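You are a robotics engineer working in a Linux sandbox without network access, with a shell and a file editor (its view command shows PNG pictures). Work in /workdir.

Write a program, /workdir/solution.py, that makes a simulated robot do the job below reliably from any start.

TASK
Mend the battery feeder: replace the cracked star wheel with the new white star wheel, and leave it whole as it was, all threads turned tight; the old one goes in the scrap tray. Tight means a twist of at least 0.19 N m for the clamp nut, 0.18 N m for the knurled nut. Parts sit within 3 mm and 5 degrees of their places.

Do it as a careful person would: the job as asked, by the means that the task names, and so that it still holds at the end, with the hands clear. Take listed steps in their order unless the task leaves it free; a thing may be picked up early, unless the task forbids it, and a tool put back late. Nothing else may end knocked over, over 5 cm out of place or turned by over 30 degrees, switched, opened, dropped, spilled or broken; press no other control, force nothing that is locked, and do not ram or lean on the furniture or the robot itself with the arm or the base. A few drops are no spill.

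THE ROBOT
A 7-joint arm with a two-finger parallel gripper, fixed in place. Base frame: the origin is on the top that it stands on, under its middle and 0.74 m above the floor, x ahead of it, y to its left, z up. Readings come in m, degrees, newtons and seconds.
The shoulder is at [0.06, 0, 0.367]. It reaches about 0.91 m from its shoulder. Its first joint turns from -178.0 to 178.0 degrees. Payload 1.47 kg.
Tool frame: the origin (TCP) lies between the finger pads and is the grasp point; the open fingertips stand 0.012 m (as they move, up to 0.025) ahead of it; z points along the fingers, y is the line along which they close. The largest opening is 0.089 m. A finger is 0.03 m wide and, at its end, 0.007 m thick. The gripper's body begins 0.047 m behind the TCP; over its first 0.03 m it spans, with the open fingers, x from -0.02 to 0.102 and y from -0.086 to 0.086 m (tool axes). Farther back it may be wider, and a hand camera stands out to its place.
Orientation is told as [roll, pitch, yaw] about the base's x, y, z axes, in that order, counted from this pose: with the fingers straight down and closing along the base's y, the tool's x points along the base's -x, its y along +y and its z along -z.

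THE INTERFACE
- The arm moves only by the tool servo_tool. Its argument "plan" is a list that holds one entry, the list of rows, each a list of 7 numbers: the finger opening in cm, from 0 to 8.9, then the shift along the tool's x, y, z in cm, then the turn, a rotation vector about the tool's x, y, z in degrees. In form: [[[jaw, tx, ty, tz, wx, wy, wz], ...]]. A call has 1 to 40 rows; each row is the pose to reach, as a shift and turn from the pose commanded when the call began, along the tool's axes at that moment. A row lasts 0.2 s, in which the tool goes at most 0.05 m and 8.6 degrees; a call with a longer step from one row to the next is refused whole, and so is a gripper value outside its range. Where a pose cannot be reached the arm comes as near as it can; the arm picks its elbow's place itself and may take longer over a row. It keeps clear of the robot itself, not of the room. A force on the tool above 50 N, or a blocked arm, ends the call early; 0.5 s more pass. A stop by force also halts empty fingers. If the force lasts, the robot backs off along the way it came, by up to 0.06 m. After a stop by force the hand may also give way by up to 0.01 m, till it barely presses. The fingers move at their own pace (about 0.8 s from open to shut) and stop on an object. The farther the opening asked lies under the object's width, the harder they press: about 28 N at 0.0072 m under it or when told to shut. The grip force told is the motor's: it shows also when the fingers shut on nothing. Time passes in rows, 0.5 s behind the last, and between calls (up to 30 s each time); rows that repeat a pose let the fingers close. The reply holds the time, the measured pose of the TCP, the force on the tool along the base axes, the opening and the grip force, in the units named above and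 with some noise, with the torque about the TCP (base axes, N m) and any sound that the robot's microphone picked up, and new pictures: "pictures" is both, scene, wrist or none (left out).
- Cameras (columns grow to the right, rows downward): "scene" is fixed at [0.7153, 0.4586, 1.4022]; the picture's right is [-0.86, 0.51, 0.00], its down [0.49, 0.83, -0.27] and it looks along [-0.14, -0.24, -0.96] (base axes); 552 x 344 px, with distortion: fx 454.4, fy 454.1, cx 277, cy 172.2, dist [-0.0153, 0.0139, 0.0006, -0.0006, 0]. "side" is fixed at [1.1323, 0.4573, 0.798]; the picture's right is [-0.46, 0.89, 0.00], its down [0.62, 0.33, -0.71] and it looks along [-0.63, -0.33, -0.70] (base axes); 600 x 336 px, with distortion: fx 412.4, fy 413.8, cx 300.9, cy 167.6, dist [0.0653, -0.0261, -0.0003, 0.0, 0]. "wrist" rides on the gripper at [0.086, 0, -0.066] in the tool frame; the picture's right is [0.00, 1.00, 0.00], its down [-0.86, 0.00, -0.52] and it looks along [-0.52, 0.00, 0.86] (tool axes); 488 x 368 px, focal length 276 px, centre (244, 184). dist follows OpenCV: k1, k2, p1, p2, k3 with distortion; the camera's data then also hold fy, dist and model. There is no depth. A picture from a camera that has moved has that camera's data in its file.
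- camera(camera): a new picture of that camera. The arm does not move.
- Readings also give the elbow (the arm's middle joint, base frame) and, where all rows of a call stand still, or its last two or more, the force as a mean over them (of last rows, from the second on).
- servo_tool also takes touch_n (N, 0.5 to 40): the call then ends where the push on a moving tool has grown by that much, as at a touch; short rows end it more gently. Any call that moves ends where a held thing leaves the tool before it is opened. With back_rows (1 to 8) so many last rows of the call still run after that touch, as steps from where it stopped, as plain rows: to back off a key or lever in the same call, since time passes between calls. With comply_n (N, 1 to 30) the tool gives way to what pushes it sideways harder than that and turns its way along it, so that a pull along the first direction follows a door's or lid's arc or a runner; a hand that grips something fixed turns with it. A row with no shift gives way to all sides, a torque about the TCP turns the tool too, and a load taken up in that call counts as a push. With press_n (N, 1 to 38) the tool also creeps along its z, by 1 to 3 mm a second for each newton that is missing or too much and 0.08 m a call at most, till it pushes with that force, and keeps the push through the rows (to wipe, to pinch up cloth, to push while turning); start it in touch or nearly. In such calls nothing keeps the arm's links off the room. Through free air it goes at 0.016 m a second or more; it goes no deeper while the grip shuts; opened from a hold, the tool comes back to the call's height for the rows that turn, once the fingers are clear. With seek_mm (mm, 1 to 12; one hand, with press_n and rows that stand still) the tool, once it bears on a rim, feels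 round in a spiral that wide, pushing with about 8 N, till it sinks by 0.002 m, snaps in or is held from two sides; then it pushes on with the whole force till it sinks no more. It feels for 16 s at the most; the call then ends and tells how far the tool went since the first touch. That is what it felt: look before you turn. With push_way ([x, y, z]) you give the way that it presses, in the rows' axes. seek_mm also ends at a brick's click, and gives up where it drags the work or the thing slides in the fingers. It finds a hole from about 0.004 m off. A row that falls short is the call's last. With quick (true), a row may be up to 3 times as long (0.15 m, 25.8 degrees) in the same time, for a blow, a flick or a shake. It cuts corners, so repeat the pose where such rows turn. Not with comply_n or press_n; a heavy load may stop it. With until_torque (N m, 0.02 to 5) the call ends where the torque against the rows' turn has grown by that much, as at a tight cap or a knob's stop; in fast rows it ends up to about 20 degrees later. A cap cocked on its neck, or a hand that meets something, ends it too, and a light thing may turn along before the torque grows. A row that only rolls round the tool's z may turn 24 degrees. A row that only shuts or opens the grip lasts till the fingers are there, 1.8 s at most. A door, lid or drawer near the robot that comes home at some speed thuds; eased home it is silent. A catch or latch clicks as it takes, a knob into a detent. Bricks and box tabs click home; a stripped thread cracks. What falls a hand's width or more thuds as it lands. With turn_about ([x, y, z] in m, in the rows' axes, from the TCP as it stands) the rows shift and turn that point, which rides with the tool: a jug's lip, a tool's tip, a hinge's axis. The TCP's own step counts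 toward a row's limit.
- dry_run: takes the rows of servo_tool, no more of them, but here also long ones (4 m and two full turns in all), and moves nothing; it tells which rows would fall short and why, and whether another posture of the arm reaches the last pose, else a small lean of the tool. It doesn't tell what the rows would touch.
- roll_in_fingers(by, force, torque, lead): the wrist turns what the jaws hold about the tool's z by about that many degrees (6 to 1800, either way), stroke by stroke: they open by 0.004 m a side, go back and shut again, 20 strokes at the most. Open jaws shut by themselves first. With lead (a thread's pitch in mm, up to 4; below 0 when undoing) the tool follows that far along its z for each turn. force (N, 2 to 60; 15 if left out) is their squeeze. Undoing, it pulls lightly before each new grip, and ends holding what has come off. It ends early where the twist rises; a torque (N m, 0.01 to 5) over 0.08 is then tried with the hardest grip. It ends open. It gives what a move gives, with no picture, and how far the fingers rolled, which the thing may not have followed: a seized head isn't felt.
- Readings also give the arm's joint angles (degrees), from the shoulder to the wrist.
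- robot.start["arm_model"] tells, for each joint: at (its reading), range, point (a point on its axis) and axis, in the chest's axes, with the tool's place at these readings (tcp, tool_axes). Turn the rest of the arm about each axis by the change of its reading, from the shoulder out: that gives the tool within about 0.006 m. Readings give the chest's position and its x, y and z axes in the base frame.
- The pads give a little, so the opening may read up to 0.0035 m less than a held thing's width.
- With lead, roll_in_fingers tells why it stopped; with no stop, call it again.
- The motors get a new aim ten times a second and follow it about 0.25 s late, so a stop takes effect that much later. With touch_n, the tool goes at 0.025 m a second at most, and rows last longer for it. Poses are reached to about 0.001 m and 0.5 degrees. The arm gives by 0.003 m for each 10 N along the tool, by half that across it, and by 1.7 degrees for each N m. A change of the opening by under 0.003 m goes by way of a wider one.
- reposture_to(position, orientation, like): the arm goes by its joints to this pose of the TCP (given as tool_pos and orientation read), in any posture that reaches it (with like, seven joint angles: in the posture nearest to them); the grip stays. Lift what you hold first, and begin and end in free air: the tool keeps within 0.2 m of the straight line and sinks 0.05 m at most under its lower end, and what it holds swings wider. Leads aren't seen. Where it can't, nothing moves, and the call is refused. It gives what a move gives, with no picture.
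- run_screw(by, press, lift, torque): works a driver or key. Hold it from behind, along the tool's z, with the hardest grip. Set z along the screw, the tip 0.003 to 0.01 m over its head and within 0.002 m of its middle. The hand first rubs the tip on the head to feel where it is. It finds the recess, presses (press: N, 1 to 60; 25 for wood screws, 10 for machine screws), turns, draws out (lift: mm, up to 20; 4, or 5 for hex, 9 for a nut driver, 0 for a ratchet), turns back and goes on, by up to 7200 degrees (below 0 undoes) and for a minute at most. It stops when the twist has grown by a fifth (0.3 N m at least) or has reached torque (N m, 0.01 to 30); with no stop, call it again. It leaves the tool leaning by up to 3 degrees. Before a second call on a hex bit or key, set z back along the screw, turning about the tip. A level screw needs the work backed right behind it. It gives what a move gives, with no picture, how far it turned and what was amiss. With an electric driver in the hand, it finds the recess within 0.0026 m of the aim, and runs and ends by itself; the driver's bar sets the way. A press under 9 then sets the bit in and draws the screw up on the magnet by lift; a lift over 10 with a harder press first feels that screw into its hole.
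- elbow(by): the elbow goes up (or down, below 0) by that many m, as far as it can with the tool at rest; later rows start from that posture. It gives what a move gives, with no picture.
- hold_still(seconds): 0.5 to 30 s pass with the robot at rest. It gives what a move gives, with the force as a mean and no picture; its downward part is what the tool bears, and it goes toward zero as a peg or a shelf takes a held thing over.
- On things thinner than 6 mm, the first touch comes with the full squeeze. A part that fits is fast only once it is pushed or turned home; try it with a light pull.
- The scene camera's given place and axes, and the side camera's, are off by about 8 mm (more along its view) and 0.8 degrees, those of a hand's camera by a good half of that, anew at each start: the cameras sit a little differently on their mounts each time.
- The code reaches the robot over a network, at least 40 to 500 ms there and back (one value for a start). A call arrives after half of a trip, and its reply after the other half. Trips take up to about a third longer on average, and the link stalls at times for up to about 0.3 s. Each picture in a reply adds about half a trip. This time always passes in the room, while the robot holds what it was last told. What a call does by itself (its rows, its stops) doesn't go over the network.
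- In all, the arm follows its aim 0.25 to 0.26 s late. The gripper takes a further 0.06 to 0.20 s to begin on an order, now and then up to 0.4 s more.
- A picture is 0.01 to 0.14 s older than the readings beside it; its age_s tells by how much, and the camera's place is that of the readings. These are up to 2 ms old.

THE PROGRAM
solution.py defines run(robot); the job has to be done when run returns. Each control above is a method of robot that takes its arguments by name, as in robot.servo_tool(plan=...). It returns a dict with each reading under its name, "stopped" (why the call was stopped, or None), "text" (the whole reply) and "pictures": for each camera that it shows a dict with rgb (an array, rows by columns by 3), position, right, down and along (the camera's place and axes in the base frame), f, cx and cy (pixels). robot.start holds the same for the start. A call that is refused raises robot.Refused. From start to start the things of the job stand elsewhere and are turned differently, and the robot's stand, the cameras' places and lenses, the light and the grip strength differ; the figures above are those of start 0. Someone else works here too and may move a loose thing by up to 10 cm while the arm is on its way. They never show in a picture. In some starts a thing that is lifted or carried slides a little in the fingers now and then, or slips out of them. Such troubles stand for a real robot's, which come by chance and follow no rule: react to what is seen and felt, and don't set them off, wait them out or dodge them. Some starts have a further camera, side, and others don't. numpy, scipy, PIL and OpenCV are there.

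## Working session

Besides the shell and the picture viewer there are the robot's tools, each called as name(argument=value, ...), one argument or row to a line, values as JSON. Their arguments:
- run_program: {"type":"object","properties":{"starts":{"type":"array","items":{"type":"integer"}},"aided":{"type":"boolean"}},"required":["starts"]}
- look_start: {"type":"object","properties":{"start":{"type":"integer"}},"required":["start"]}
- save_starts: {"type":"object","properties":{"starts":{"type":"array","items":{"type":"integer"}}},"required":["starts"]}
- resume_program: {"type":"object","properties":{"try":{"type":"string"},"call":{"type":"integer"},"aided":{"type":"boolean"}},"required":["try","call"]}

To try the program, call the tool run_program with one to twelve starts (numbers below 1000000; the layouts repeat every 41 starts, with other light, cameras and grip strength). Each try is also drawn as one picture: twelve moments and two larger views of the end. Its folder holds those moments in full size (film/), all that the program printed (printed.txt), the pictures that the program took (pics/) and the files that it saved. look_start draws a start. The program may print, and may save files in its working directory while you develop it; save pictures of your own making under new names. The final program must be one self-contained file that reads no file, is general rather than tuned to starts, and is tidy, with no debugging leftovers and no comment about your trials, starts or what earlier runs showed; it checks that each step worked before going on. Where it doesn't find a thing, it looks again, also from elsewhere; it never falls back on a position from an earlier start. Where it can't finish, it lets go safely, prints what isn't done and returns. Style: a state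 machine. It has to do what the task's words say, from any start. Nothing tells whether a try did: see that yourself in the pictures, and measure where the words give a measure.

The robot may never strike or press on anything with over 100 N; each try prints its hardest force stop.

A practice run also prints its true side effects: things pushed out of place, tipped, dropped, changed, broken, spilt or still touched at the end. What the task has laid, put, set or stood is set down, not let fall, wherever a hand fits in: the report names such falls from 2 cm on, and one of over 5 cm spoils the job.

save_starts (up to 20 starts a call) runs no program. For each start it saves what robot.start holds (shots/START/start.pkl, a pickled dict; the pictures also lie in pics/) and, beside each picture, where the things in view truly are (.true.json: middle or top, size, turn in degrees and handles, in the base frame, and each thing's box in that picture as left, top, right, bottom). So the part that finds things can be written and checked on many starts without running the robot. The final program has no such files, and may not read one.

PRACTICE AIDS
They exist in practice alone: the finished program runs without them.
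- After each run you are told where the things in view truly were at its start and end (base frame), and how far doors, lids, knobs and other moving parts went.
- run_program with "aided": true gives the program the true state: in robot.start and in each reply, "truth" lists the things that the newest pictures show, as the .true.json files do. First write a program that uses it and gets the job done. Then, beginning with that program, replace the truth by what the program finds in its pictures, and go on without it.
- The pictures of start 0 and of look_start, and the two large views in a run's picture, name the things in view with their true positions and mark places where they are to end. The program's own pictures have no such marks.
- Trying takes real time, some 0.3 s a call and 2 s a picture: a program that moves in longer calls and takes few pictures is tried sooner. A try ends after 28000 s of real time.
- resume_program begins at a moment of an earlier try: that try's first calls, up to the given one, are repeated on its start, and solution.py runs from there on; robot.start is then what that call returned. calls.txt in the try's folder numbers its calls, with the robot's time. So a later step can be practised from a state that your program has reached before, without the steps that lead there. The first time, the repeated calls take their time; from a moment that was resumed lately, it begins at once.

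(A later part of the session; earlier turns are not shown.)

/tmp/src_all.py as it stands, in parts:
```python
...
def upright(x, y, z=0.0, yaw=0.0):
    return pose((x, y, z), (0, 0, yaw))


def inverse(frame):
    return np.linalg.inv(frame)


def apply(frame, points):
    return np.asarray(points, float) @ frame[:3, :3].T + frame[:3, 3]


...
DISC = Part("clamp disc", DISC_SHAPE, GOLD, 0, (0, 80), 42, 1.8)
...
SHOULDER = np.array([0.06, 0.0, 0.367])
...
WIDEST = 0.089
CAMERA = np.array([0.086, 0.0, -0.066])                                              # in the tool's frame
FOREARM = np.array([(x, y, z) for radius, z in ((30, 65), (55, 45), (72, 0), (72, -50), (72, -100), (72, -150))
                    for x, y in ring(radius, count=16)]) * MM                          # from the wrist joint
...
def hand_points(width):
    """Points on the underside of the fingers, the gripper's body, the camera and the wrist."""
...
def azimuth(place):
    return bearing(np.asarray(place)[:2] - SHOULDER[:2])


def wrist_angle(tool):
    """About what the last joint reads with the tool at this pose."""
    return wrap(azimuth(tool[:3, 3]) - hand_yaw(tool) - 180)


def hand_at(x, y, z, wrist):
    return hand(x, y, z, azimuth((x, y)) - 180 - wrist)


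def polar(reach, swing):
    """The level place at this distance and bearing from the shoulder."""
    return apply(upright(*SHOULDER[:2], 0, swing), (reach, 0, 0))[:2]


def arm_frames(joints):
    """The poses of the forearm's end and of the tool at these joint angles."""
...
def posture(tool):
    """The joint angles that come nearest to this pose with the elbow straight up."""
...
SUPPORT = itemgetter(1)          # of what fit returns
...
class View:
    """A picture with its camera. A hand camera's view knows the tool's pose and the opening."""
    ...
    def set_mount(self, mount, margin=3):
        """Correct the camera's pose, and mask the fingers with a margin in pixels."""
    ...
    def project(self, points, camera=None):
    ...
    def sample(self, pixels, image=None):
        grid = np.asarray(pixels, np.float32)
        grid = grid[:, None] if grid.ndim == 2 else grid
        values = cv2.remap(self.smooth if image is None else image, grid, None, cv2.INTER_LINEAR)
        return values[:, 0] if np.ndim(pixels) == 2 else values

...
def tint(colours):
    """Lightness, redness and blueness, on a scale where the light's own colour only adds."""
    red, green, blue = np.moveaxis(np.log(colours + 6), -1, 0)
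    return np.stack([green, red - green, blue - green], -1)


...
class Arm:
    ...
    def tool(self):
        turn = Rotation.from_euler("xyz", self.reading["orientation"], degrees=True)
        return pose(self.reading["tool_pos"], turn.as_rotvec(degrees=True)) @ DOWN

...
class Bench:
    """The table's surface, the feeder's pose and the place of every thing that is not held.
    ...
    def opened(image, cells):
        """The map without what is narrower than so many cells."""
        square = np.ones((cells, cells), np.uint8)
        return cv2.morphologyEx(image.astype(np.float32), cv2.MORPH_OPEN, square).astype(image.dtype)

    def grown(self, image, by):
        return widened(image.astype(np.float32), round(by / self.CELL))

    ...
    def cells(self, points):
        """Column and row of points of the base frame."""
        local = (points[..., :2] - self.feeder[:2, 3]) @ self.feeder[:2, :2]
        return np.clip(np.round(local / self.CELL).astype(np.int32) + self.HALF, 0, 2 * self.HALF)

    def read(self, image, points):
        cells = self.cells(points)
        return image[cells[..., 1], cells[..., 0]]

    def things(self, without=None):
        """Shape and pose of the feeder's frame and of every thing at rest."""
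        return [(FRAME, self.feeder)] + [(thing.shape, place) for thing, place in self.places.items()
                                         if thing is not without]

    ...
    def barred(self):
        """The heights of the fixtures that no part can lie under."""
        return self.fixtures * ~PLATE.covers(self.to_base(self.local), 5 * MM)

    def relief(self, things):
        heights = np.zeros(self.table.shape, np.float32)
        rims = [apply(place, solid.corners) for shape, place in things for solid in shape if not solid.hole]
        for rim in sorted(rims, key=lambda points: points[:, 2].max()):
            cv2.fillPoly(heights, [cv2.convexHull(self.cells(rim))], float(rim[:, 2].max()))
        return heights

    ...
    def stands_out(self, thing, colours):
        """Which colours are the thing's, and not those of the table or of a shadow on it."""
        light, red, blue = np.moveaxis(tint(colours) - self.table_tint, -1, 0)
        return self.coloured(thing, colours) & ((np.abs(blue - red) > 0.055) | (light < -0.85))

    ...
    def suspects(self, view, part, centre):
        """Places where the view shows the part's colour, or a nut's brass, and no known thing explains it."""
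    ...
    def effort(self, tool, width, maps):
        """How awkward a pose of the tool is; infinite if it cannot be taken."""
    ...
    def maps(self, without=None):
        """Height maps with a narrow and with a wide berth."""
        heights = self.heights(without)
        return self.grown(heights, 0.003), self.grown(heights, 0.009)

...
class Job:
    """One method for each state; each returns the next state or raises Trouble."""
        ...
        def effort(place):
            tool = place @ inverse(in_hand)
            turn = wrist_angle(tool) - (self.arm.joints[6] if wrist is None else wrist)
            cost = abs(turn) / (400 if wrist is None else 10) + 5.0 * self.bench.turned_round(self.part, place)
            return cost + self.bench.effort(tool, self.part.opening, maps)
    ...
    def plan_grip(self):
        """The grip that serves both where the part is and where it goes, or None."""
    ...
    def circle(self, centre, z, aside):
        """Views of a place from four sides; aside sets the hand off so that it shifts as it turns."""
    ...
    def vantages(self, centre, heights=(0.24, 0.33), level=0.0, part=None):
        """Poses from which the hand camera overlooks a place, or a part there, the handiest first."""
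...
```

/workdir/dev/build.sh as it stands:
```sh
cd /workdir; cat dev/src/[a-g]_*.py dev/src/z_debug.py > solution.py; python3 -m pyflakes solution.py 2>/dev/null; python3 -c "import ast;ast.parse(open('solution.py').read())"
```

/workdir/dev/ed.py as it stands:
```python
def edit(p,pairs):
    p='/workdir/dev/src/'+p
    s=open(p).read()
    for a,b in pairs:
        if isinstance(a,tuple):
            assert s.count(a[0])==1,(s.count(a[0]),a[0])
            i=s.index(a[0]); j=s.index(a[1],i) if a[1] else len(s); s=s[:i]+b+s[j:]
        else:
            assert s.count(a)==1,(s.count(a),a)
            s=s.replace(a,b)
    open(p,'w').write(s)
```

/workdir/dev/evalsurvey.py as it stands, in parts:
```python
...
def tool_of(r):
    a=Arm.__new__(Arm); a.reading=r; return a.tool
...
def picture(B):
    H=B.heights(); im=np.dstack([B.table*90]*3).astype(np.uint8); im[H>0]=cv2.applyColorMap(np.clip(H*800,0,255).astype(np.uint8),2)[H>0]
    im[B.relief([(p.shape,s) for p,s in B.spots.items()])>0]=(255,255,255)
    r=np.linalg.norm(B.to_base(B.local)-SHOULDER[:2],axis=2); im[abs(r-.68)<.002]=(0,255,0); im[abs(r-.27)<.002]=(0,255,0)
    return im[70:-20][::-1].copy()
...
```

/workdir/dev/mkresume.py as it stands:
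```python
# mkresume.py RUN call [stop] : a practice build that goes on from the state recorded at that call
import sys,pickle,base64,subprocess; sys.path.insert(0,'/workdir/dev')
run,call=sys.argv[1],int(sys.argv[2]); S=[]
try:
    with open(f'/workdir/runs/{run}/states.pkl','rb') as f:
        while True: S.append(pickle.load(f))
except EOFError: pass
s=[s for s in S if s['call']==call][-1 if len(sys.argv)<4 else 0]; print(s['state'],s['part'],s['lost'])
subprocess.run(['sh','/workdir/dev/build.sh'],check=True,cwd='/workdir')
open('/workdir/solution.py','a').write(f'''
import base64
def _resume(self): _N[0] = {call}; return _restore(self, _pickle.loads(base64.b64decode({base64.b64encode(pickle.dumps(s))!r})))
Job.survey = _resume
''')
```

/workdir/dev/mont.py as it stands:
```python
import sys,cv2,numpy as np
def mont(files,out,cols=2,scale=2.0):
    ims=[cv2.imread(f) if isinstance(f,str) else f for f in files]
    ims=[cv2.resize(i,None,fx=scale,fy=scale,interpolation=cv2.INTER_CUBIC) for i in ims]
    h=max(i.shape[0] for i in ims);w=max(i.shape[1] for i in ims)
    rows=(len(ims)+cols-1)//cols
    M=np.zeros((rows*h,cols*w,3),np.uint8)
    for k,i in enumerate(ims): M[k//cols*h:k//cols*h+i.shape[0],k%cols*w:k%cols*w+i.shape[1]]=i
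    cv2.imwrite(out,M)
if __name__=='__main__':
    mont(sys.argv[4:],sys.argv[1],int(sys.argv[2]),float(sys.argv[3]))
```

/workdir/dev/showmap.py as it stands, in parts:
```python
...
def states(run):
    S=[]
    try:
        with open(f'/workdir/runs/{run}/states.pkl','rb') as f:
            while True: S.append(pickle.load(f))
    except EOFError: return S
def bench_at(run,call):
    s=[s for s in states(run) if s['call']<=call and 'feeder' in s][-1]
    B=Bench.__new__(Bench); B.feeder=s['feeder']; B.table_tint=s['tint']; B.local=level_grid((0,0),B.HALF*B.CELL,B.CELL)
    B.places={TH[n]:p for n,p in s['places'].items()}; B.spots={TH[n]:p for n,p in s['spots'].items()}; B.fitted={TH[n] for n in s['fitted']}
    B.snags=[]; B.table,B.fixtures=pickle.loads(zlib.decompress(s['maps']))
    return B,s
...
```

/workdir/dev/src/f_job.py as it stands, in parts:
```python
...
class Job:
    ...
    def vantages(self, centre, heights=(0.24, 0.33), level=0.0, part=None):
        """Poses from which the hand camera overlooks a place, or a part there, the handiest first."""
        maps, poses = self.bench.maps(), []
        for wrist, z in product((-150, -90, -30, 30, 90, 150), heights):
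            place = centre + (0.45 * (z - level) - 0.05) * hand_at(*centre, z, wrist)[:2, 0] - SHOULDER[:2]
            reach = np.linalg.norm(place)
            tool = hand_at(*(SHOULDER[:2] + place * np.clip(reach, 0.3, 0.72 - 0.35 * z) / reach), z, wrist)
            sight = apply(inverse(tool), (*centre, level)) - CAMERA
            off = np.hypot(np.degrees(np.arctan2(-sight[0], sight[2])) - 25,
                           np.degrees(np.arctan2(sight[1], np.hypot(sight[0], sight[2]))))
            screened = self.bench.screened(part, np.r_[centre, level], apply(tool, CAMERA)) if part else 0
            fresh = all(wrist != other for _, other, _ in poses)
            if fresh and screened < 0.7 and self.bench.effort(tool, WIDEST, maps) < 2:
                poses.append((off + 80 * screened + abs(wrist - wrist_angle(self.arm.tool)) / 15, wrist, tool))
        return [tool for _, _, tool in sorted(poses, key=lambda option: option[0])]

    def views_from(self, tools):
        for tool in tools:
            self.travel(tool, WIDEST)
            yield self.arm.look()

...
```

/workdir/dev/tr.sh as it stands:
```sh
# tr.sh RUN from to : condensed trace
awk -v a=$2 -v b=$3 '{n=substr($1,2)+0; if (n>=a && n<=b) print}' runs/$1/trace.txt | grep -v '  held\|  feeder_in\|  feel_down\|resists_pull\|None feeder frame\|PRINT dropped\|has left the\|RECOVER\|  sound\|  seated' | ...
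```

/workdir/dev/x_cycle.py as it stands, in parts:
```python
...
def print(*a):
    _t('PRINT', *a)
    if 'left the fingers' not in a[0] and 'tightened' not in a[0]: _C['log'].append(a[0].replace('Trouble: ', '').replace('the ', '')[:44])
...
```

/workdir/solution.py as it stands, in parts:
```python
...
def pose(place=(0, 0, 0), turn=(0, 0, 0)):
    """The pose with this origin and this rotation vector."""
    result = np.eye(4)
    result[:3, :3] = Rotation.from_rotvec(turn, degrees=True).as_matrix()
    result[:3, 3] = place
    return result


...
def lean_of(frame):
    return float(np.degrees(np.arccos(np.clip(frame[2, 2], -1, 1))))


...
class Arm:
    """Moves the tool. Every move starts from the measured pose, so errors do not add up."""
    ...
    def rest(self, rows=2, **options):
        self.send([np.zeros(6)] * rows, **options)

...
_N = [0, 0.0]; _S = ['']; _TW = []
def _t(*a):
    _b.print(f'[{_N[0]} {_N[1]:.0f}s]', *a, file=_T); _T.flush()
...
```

View /workdir/v/m.png

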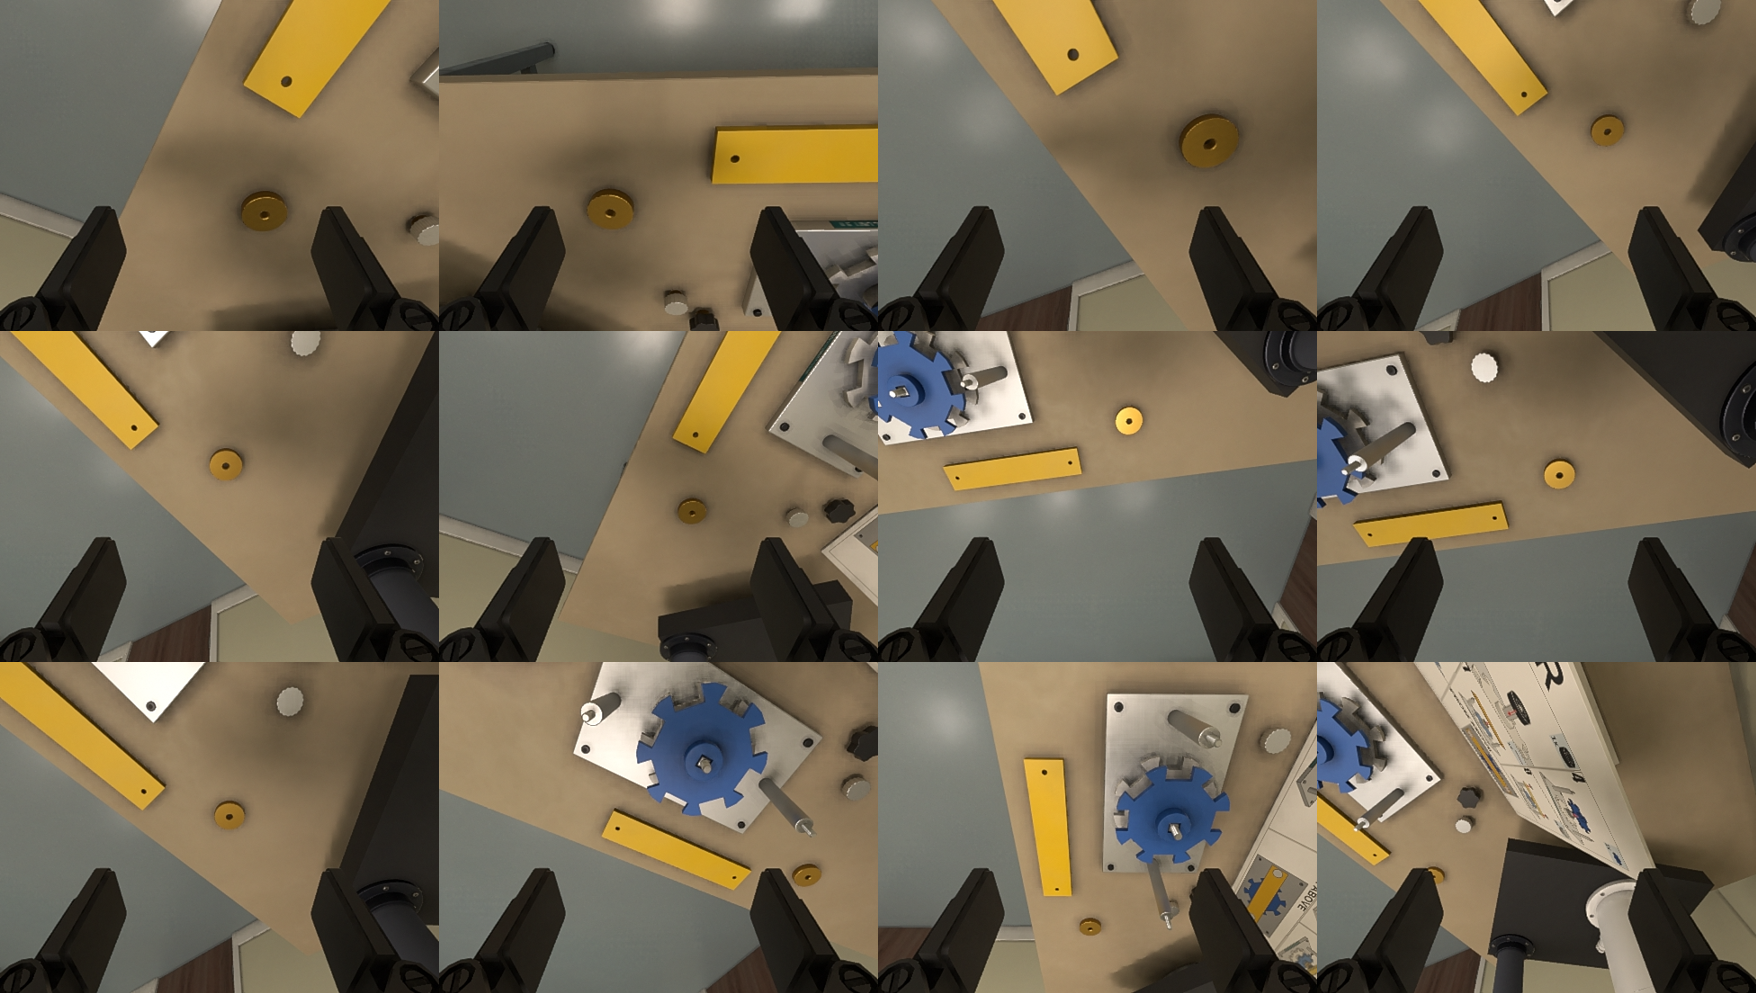

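```bash
cd /workdir; cat dev/showmap.py | cut -c1-200; cat > /tmp/t4.py <<'E'
import sys; sys.path.insert(0,'/workdir/dev')
from locdata import *
run='042_start1253'; L=rec.log(run); B,st=bench_at(run,314); part=DISC; c=np.array([-0.053,0.439]); T=np.array([-0.034,0.355,0.008])
print('table',B.read(B.table,T),'wide',B.read(~B.opened(~B.table,49),T),'barred',B.read(B.barred(),T),'fix',B.read(B.fixtures,T), apply(inverse(B.feeder),T))
for i in (322,324,326,328,330,332):
    r=L[i][2]; v=View(r['pictures']['wrist'],tool_of(r),r['width']); v.set_mount(st['mount'])
    px=v.project(T+np.array([[0.012,0,0],[0,0.012,0]]))
    print(i,B.suspects(v,part,c),B.stands_out(part,v.sample(px)),np.round(tint(v.sample(px))-B.table_tint,2).tolist())
cv2.imwrite('v/m.png',cv2.resize(picture(B),None,fx=2,fy=2))
E
python3 /tmp/t4.py
```

```text
import sys,pickle,zlib; sys.path.insert(0,'/workdir/dev')
from evalsurvey import *
TH={t.name:t for t in TAKE_OFF+[WHITE,TRAY]}
def states(run):
    S=[]
    try:
        with open(f'/workdir/runs/{run}/states.pkl','rb') as f:
            while True: S.append(pickle.load(f))
    except EOFError: return S
def bench_at(run,call):
    s=[s for s in states(run) if s['call']<=call and 'feeder' in s][-1]
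    B=Bench.__new__(Bench); B.feeder=s['feeder']; B.table_tint=s['tint']; B.local=level_grid((0,0),B.HALF*B.CELL,B.CELL)
    B.places={TH[n]:p for n,p in s['places'].items()}; B.spots={TH[n]:p for n,p in s['spots'].items()}; B.fitted={TH[n] for n in s['fitted']}
    B.snags=[]; B.table,B.fixtures=pickle.loads(zlib.decompress(s['maps']))
    return B,s
if __name__=='__main__':
    run,call=sys.argv[1],int(sys.argv[2]); L=rec.log(run); B,s=bench_at(run,call); im=picture(B)
    for c in B.cells(apply(tool_of(L[call][2]),hand_points(L[call][2]['width']))): im[len(im)-1-(c[1]-70),c[0]]=(255,0,255)
    V=[v for i,v in views(L) if i<=call][-1]
    mont([im[60:,80:-80].repeat(2,0).repeat(2,1),V.rgb[...,::-1].astype(np.uint8)],'v/m.png',2,1.2)
table True wide True barred 0.0 fix 0.0 [ 0.27291668 -0.09498013  0.008     ]
322 [array([-0.03478051,  0.35566172,  0.0048    ])] [ True  True] [[-0.3700000047683716, 0.14000000059604645, -0.7300000190734863], [-0.33000001311302185, 0.14000000059604645, -0.7099999785423279]]
324 [array([-0.03478051,  0.35566172,  0.0048    ])] [ True  True] [[-0.10000000149011612, 0.14000000059604645, -0.6399999856948853], [-0.05000000074505806, 0.12999999523162842, -0.6399999856948853]]
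326 [array([-0.03478051,  0.35566172,  0.0048    ])] [ True  True] [[-0.6100000143051147, 0.12999999523162842, -0.7699999809265137], [-0.5799999833106995, 0.11999999731779099, -0.75]]
328 [array([-0.03478051,  0.35566172,  0.0048    ])] [ True  True] [[0.47999998927116394, -0.019999999552965164, -0.4699999988079071], [0.44999998807907104, 0.019999999552965164, -0.5]]
330 [array([-0.03478051,  0.35566172,  0.0048    ])] [ True  True] [[0.20000000298023224, 0.10999999940395355, -0.6000000238418579], [0.12999999523162842, 0.10999999940395355, -0.6100000143051147]]
332 [array([-0.03478051,  0.35566172,  0.0048    ])] [ True  True] [[-0.12999999523162842, 0.14000000059604645, -0.6700000166893005], [-0.14000000059604645, 0.12999999523162842, -0.6700000166893005]]
```

View /workdir/v/m.png

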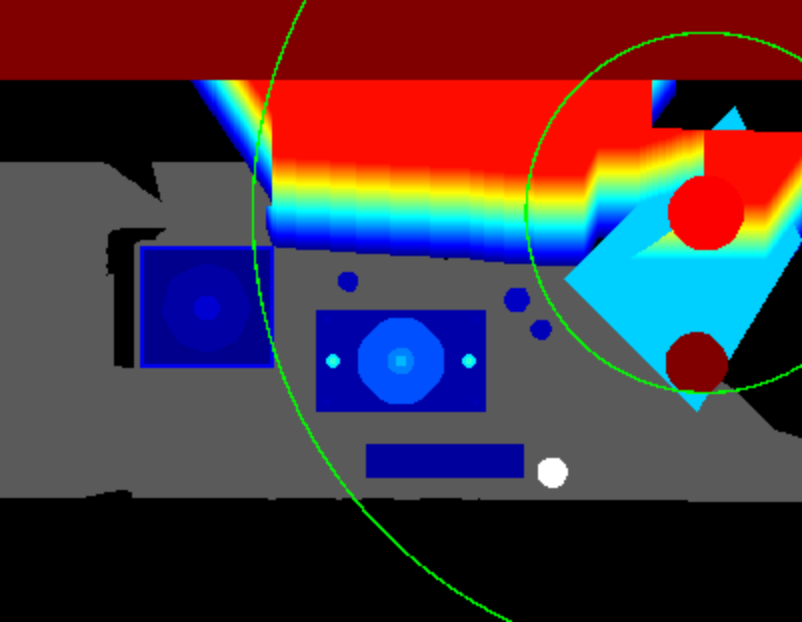

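```bash
cd /workdir; cat > /tmp/t4.py <<'E'
import sys; sys.path.insert(0,'/workdir/dev')
from locdata import *
run='042_start1253'; L=rec.log(run); B,st=bench_at(run,314); part=DISC; T=np.array([-0.0348,0.3557,0.0048])
J=Job(type('R',(),{'start':L[322][2]})); J.bench=B; J.part=part
_e=Bench.effort
def e(self,tool,width,maps):
    r=_e(self,tool,width,maps); j=posture(tool); P=apply(arm_frames(j)[0],FOREARM); H=apply(tool,hand_points(width))
    print(np.round(tool[:3,3],3),np.round(j).tolist(),round(r,2),[round(float(np.min(Q[:,2]-self.read(m,Q))),3) for Q in (P,H) for m in maps]); return r
Bench.effort=e
_s=Bench.screened
def s(self,*a): r=_s(self,*a); print('scr',r,end=' '); return r
Bench.screened=s
heights = T[2] + 0.7 * part.radius + np.array([0.09, 0.15, 0.21])
print(len(J.vantages(T[:2],heights,T[2],part)))
Bench.effort=_e; B.places[part]=upright(*T[:2]); J.target='seat'; g=J.plan_grip(); print(g, J.target, B.effort(B.places[part]@g,part.opening,B.maps(part)))
E
python3 /tmp/t4.py
```

```text
scr 0.0 [-0.034  0.358  0.11 ] [105.0, 9.0, 0.0, 150.0, 0.0, 21.0, -150.0] inf [-0.56, -0.569, 0.098, 0.098]
scr 0.0 [-0.041  0.332  0.169] [107.0, -6.0, 0.0, 153.0, -0.0, 32.0, -150.0] inf [-0.611, -0.611, 0.158, 0.112]
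scr 0.0 [-0.048  0.306  0.229] [109.0, -20.0, 0.0, 154.0, -0.0, 46.0, -150.0] inf [-0.56, -0.56, -0.724, -0.724]
scr 0.0 [-0.032  0.356  0.11 ] [104.0, 9.0, 0.0, 150.0, 0.0, 21.0, -90.0] inf [-0.56, -0.569, 0.098, 0.098]
scr 0.0 [-0.058  0.349  0.169] [109.0, -2.0, 0.0, 149.0, 0.0, 33.0, -90.0] inf [-0.569, -0.611, 0.158, 0.158]
scr 0.0 [-0.084  0.343  0.229] [113.0, -10.0, 0.0, 145.0, 0.0, 45.0, -90.0] inf [-0.56, -0.571, 0.218, 0.218]
scr 0.0 [-0.033  0.354  0.11 ] [105.0, 9.0, 0.0, 151.0, -0.0, 21.0, -30.0] inf [-0.56, -0.568, 0.098, 0.098]
scr 0.0 [-0.052  0.373  0.169] [107.0, 1.0, 0.0, 145.0, 0.0, 34.0, -30.0] inf [-0.529, -0.529, 0.158, 0.148]
scr 0.0 [-0.071  0.392  0.229] [108.0, -3.0, 0.0, 137.0, -0.0, 45.0, -30.0] inf [-0.49, -0.49, 0.208, 0.208]
scr 0.0 [-0.036  0.353  0.11 ] [105.0, 9.0, 0.0, 151.0, 0.0, 21.0, 30.0] inf [-0.56, -0.615, 0.098, 0.098]
scr 0.0 [-0.029  0.379  0.169] [103.0, 1.0, 0.0, 145.0, -0.0, 34.0, 30.0] inf [-0.474, -0.516, 0.158, 0.158]
scr 0.0 [-0.022  0.405  0.229] [101.0, -3.0, 0.0, 137.0, 0.0, 45.0, 30.0] inf [-0.438, -0.438, 0.208, 0.208]
scr 0.0 [-0.038  0.355  0.11 ] [105.0, 9.0, 0.0, 150.0, -0.0, 21.0, 90.0] inf [-0.569, -0.615, 0.098, 0.098]
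scr 0.0 [-0.011  0.362  0.169] [101.0, -2.0, 0.0, 149.0, -0.0, 33.0, 90.0] inf [-0.458, -0.515, 0.158, 0.158]
scr 0.0 [0.015 0.369 0.229] [97.0, -10.0, 0.0, 145.0, -0.0, 45.0, 90.0] 0.1 [0.356, 0.356, 0.218, 0.218]
scr 0.0 [-0.037  0.358  0.11 ] [105.0, 9.0, 0.0, 150.0, -0.0, 21.0, 150.0] inf [-0.56, -0.569, 0.098, 0.098]
scr 0.0 [-0.018  0.339  0.169] [103.0, -6.0, 0.0, 153.0, 0.0, 32.0, 150.0] inf [-0.556, -0.556, 0.158, 0.158]
scr 0.0 [0.001 0.32  0.229] [100.0, -20.0, 0.0, 154.0, -0.0, 46.0, 150.0] inf [-0.489, -0.508, 0.218, 0.172]
1
[[ 0.8660254   0.5         0.          0.        ]
 [ 0.5        -0.8660254   0.          0.        ]
 [ 0.          0.         -1.          0.02543259]
 [ 0.          0.          0.          1.        ]] seat 0.04808281594205041
```

```bash
cd /workdir; cat dev/two.sh; cat > dev/evalvant.py <<'E'
# where on the table can a small part be examined?
import sys; sys.path.insert(0,'/workdir/dev')
from locdata import *
runs=[r for p in sys.argv[2:] for r in rec.runs(p) if os.path.exists(f'/workdir/runs/{r}/log.pkl')][int(sys.argv[1])::2]
for run in runs:
    S=[s for s in states(run) if 'feeder' in s]; s=[s for s in S if s['state']=='pick_up' and s['part']=='clamp disc' and s['target']=='seat'][0]
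    B,_=bench_at(run,s['call']); L=rec.log(run); part=DISC
    J=Job(type('R',(),{'start':L[s['call']][2]})); J.bench=B; J.part=part
    im=picture(B); solid=B.grown(np.maximum(B.relief(B.things(part)),B.barred()),0.024); maps=B.maps(part); B.maps=lambda without=None: maps; n=Counter()
    for x in np.arange(-0.39,0.4,0.045):
        for y in np.arange(-0.17,0.3,0.045):
            p=apply(B.feeder,(x,y,0.005))
            if B.read(solid,p)>0 or not B.read(B.table,p): continue
            k=len(J.vantages(p[:2],p[2]+0.7*part.radius+np.array([0.09,0.15,0.21]),p[2],part))
            grip=k>=3 or any(np.isfinite(B.effort(upright(*p[:2])@part.grip(yaw,t),part.opening,maps)) for t in part.tilts for yaw in range(0,360,30))
            n[min(k,3),grip]+=1; c=B.cells(p)
            cv2.circle(im,(int(c[0]),int(len(im)-1-(c[1]-70))),3,[(0,0,255),(0,128,255),(0,255,255),(0,255,0)][min(k,3)],-1 if grip else 1)
    cv2.imwrite(f'/tmp/vant/{run}.png',im[25:245,55:345]); print(run,sorted(n.items()),flush=True)
E
mkdir -p /tmp/vant; rm -f /tmp/vant/*; time sh dev/two.sh dev/evalvant.py 042; python3 dev/mont.py v/m.png 4 1.5 /tmp/vant/*.png
```

```text
s=$1; shift; (python3 $s 0 "$@" > /tmp/o0 2>&1 &  python3 $s 1 "$@" > /tmp/o1 2>&1; wait); cat /tmp/o0 /tmp/o1 | sort -k1,1 -k2,2n
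042_start1233 [((2, False), 3), ((3, True), 96)]
042_start1234 [((0, True), 5), ((1, True), 2), ((2, True), 1), ((3, True), 95)]
042_start1239 [((0, True), 6), ((1, True), 3), ((2, True), 1), ((3, True), 89)]
042_start1243 [((0, False), 3), ((0, True), 10), ((1, True), 3), ((2, True), 1), ((3, True), 83)]
042_start1247 [((0, True), 5), ((1, True), 2), ((2, True), 1), ((3, True), 76)]
042_start1251 [((1, True), 1), ((2, True), 1), ((3, True), 86)]
042_start1253 [((0, False), 2), ((0, True), 8), ((1, False), 3), ((1, True), 2), ((2, False), 1), ((3, True), 48)]
042_start1255 [((0, False), 2), ((1, False), 1), ((2, False), 1), ((3, True), 81)]
042_start1260 [((3, True), 104)]
042_start1261 [((0, True), 5), ((1, True), 2), ((2, True), 1), ((3, True), 92)]
042_start1264 [((0, True), 5), ((1, True), 2), ((2, True), 1), ((3, True), 87)]
042_start1269 [((1, True), 1), ((2, True), 2), ((3, True), 107)]
real	0m21.868s
user	0m41.490s
sys	0m0.348s
```

View /workdir/v/m.png

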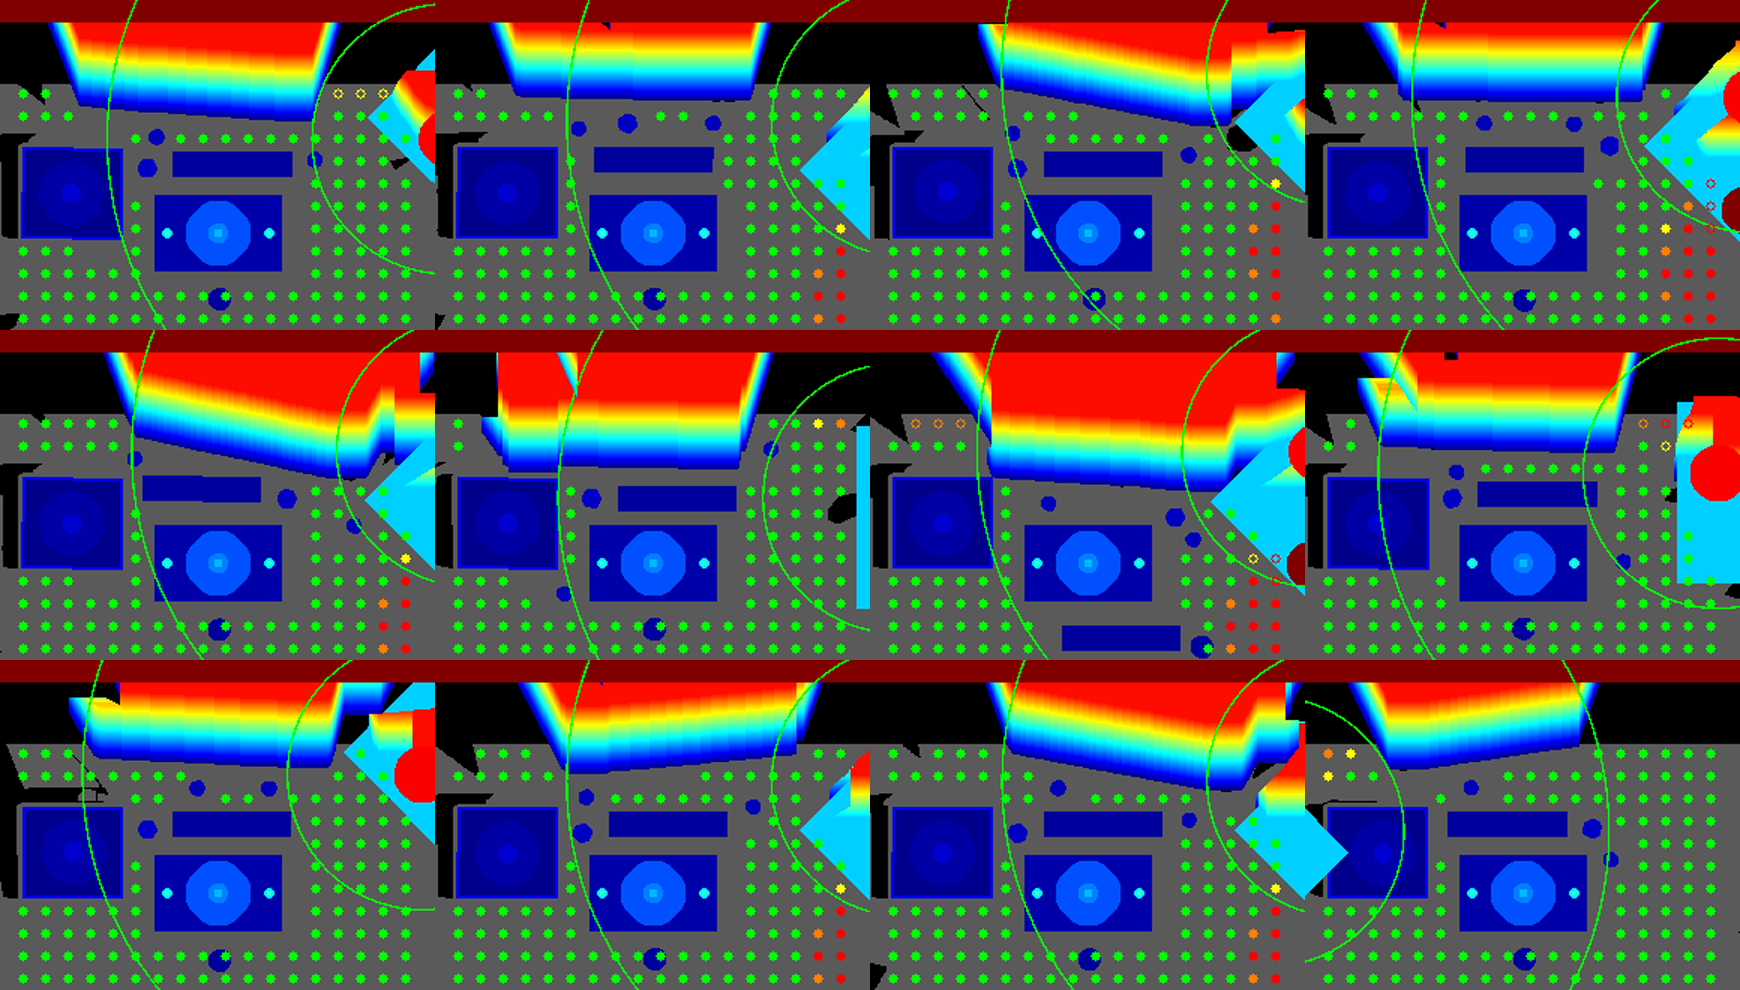

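```bash
cd /workdir; cat > /tmp/e1.py <<'E'
import sys; sys.path.insert(0,'/workdir/dev')
from ed import edit
edit('f_job.py',[(("        maps, poses = self.bench.maps(), []\n        for wrist, z in","    def views_from"),'''        maps, poses = self.bench.maps(), []
        for wrist in (-150, -90, -30, 30, 90, 150):
            for swing, z in product((0, -8, 8, -16, 16, -24, 24), heights):
                place = centre + (0.45 * (z - level) - 0.05) * hand_at(*centre, z, wrist)[:2, 0]
                reach = np.clip(np.linalg.norm(place - SHOULDER[:2]), 0.3, 0.72 - 0.35 * z)
                tool = hand_at(*polar(reach, azimuth(place) + swing), z, wrist)
                sight = apply(inverse(tool), (*centre, level)) - CAMERA
                off = np.hypot(np.degrees(np.arctan2(-sight[0], sight[2])) - 25,
                               np.degrees(np.arctan2(sight[1], np.hypot(sight[0], sight[2]))))
                if swing and off > 25 or self.bench.effort(tool, WIDEST, maps) >= 2:
                    continue
                screened = self.bench.screened(part, np.r_[centre, level], apply(tool, CAMERA)) if part else 0
                if screened < 0.7:
                    poses.append((tool, off + 80 * screened + abs(wrist - wrist_angle(self.arm.tool)) / 15))
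                    break
        return [tool for tool, _ in sorted(poses, key=SUPPORT)]

''')])
E
python3 /tmp/e1.py; grep -n "SUPPORT =" dev/src/*.py;  rm -f /tmp/vant/*; time sh dev/two.sh dev/evalvant.py 042; python3 dev/mkresume.py 042_start1253 314
```

```text
dev/src/c_vision.py:5:SUPPORT = itemgetter(1)          # of what fit returns
042_start1233 [((3, True), 99)]
042_start1234 [((3, True), 103)]
042_start1239 [((3, True), 99)]
042_start1243 [((2, False), 1), ((2, True), 1), ((3, True), 98)]
042_start1247 [((3, True), 84)]
042_start1251 [((3, True), 88)]
042_start1253 [((2, False), 1), ((2, True), 1), ((3, True), 62)]
042_start1255 [((0, False), 1), ((1, False), 1), ((3, True), 83)]
042_start1260 [((3, True), 104)]
042_start1261 [((3, True), 100)]
042_start1264 [((3, True), 95)]
042_start1269 [((3, True), 110)]
search clamp disc ['clamp disc']
real	0m11.468s
user	0m21.936s
sys	0m0.301s
```

resume_program(
  try="042_start1253",
  call=314,
  aided=true,
)

```text
start 1253: the program ran to its end; ended at 1001 s after 215 calls; force stops 0; side effects: none; picture: runs/043_start1253/film.png
truly, at the start (base frame, m): star wheel middle [0.026, 0.36, 0.011], turned -90.0 degrees; star wheel middle [0.226, 0.481, 0.069], turned -135.0 degrees; clamp disc middle [0.226, 0.481, 0.085], turned -135.0 degrees; guard bar middle [0.226, 0.481, 0.12], turned -135.0 degrees; knurled nut middle [0.298, 0.553, 0.134], turned -135.0 degrees; knurled nut middle [0.154, 0.409, 0.134], turned -135.0 degrees; cracked star wheel middle [0.226, 0.481, 0.031], turned -135.0 degrees; scrap tray top [0.488, 0.63, 0.004], turned -135.0 degrees; leaflet middle [0.37, 0.271, 0.133], turned -139.0 degrees
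truly, at the end (base frame, m): star wheel middle [0.226, 0.481, 0.031], turned -135.0 degrees; star wheel middle [0.226, 0.481, 0.069], turned -135.0 degrees; clamp disc middle [0.227, 0.481, 0.085], turned -120.0 degrees; guard bar middle [0.227, 0.481, 0.12], turned -135.0 degrees; clamp nut middle [0.226, 0.481, 0.102], turned 11.0 degrees; knurled nut middle [0.298, 0.553, 0.134], turned 103.0 degrees; knurled nut middle [0.154, 0.409, 0.134], turned 115.0 degrees; cracked star wheel middle [0.488, 0.63, 0.015], turned -152.0 degrees; scrap tray top [0.488, 0.63, 0.004], turned -135.0 degrees; scrap tray middle [0.488, 0.63, 0.018], turned -135.0 degrees; leaflet middle [0.37, 0.271, 0.133], turned -139.0 degrees
[393] The clamp nut is tightened to 0.32 N m.
[469] The left knurled nut is tightened to 0.33 N m.
[522] The right knurled nut is tightened to 0.36 N m.
[529] The feeder is mended and the cracked star wheel is in the scrap tray.
```

```bash
cd /workdir; sh dev/tr.sh 043_start1253 300 360 | head; echo; sh dev/tr.sh 042_start1233 220 275; echo;  sh dev/tr.sh 042_start1264 236 275
```

```text
[314] SEARCH clamp disc seat
[328]   locate clamp disc [-33, 355, -0] y0.0 l0.6 feeder frame [272, -95, -0] y135.0 l0.6 sup 0.82
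[328] PICK_UP clamp disc seat
[330]   spot clamp disc [-33, 355, 0] y0.0 l0.0 sup 0.82
[337] FIT clamp disc seat
[349] PICK_UP clamp nut seat
[352]   spot clamp nut [168, 293, 0] y41.9 l0.0 sup 0.88
[359] FIT clamp nut seat

[231] SEARCH cracked  tray
[237]   locate cracked  [516, -191, 19] y0.1 l0.3 feeder frame [0, 0, 19] y-134.8 l0.3 sup 0.83
[239]   spot scrap tray [666, -453, 0] y134.7 l0.0 sup 0.77
[239] PICK_UP cracked  tray
[249] PUT_DOWN cracked  tray
[258]   spot cracked  [667, -455, 4] y27.8 l0.0 sup 0.92
[258] PICK_UP white  seat
[262]   spot white  [246, -54, 0] y17.9 l0.0 sup 0.86
[269] FIT white  seat

[236]   spot cracked  [524, 666, 4] y18.3 l0.0 sup 0.94
[236] PICK_UP white  seat
[240]   spot white  [124, 335, 0] y38.7 l0.0 sup 0.90
[246] PRINT Trouble: the fingers did not get the white .
[248] SEARCH white  seat
[254]   locate white  [60, 291, 0] y38.9 l0.2 feeder frame [301, 17, 0] y174.0 l0.2 sup 0.90
[254] PICK_UP white  seat
[256]   spot white  [60, 291, 0] y39.0 l0.0 sup 0.88
[263] FIT white  seat
[275] PICK_UP spacer seat
```

```bash
cd /workdir; sed -i 's/\bSUPPORT\b/SCORE/g' dev/src/[a-f]_*.py; sed -i 's/^SCORE = itemgetter(1) .*/SCORE = itemgetter(1)            # of a pair, such as a pose and its support/' dev/src/c_vision.py; sed -n 1,10p dev/src/c_vision.py; cat > dev/x_fall.py <<'E'

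# ---- practice: let parts fall at random points of the way
_C = dict(job=None, rng=None, log=[], done=Counter())
_send, _follow, _choose = Arm.send, Arm.follow, Job.choose
def _fl(self, path):
    job = _C['job']; key = (job.part.name, job.target)
    if _C['done'][key] >= 1 or _C['rng'].random() > FALL.get(job.part.name.split()[-1], 0): return _follow(self, path)
    got = []; Arm.send = lambda s, steps, **o: got.append(steps)
    _follow(self, path); Arm.send = _send; steps = np.array(got[0])
    i = int(_C['rng'].integers(0, len(steps) - 1)); _C['done'][key] += 1
    rows = [[0 if k < i else 100 * (job.part.span + 0.004), *(100 * s[:3]), *s[3:]] for k, s in enumerate(steps[:i + 2])]
    at = apply(inverse(job.bench.feeder), (self.tool @ pose(steps[i, :3], steps[i, 3:]) @ job.in_hand)[:3, 3])
    self.reading = self.robot.servo_tool(plan=[np.array(rows + [rows[-1]] * 5, float).tolist()]); self.rest(6)
    _t('DROPPED', job.part.name, 'at', np.round(at * 1000).tolist())
    _C['log'].append(f"|{job.part.name[:2] + job.part.name.split()[-1][0]}{'I' if job.target == 'seat' else 'O'}z{at[2] * 1000:.0f}@{_N[0]}"); job.attempts.clear()
Arm.follow = _fl
def _ch(self):
    if _C['job'] is None: _C['job'] = self; _C['rng'] = np.random.default_rng(int(abs(self.bench.feeder[0, 3] * 1e7)))
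    return _choose(self)
Job.choose = _ch
def print(*a):
    _t('PRINT', *a)
    if 'left the fingers' not in a[0] and 'tightened' not in a[0]: _C['log'].append(a[0].replace('Trouble: ', '').replace('the ', '')[:36])
_loc = Bench.locate
def _lo(self, views, part, centre):
    r = _loc(self, views, part, centre)
    if r is not None: _C['log'].append(f'l{lean_of(r):.0f}')
    return r
Bench.locate = _lo
_dr = Job.drag
def _d(self): _C['log'].append('DRAG'); return _dr(self)
Job.drag = _d
_run2 = run
def run(robot):
    try: _run2(robot)
    finally: _b.print(' '.join(_C['log']))
E
cat > dev/mkfall.sh <<'E'
cd /workdir; sh dev/build.sh; echo "FALL=$1" >> solution.py; cat dev/x_fall.py >> solution.py; python3 -c "import ast;ast.parse(open('solution.py').read());print('ok')"
E
sh dev/mkfall.sh "dict(nut=0.35,spacer=0.4,disc=0.4,wheel=0.3,bar=0.2)"
```

```text
# ---------------------------------------------------------------- pictures

SCORE = itemgetter(1)            # of a pair, such as a pose and its support
REACHES = (4, 3, 2, 1.5, 1.5)    # pixels within which an edge is sought, pass by pass


def widened(image, by):
    """The greatest value within so many pixels of each pixel."""
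ok
```

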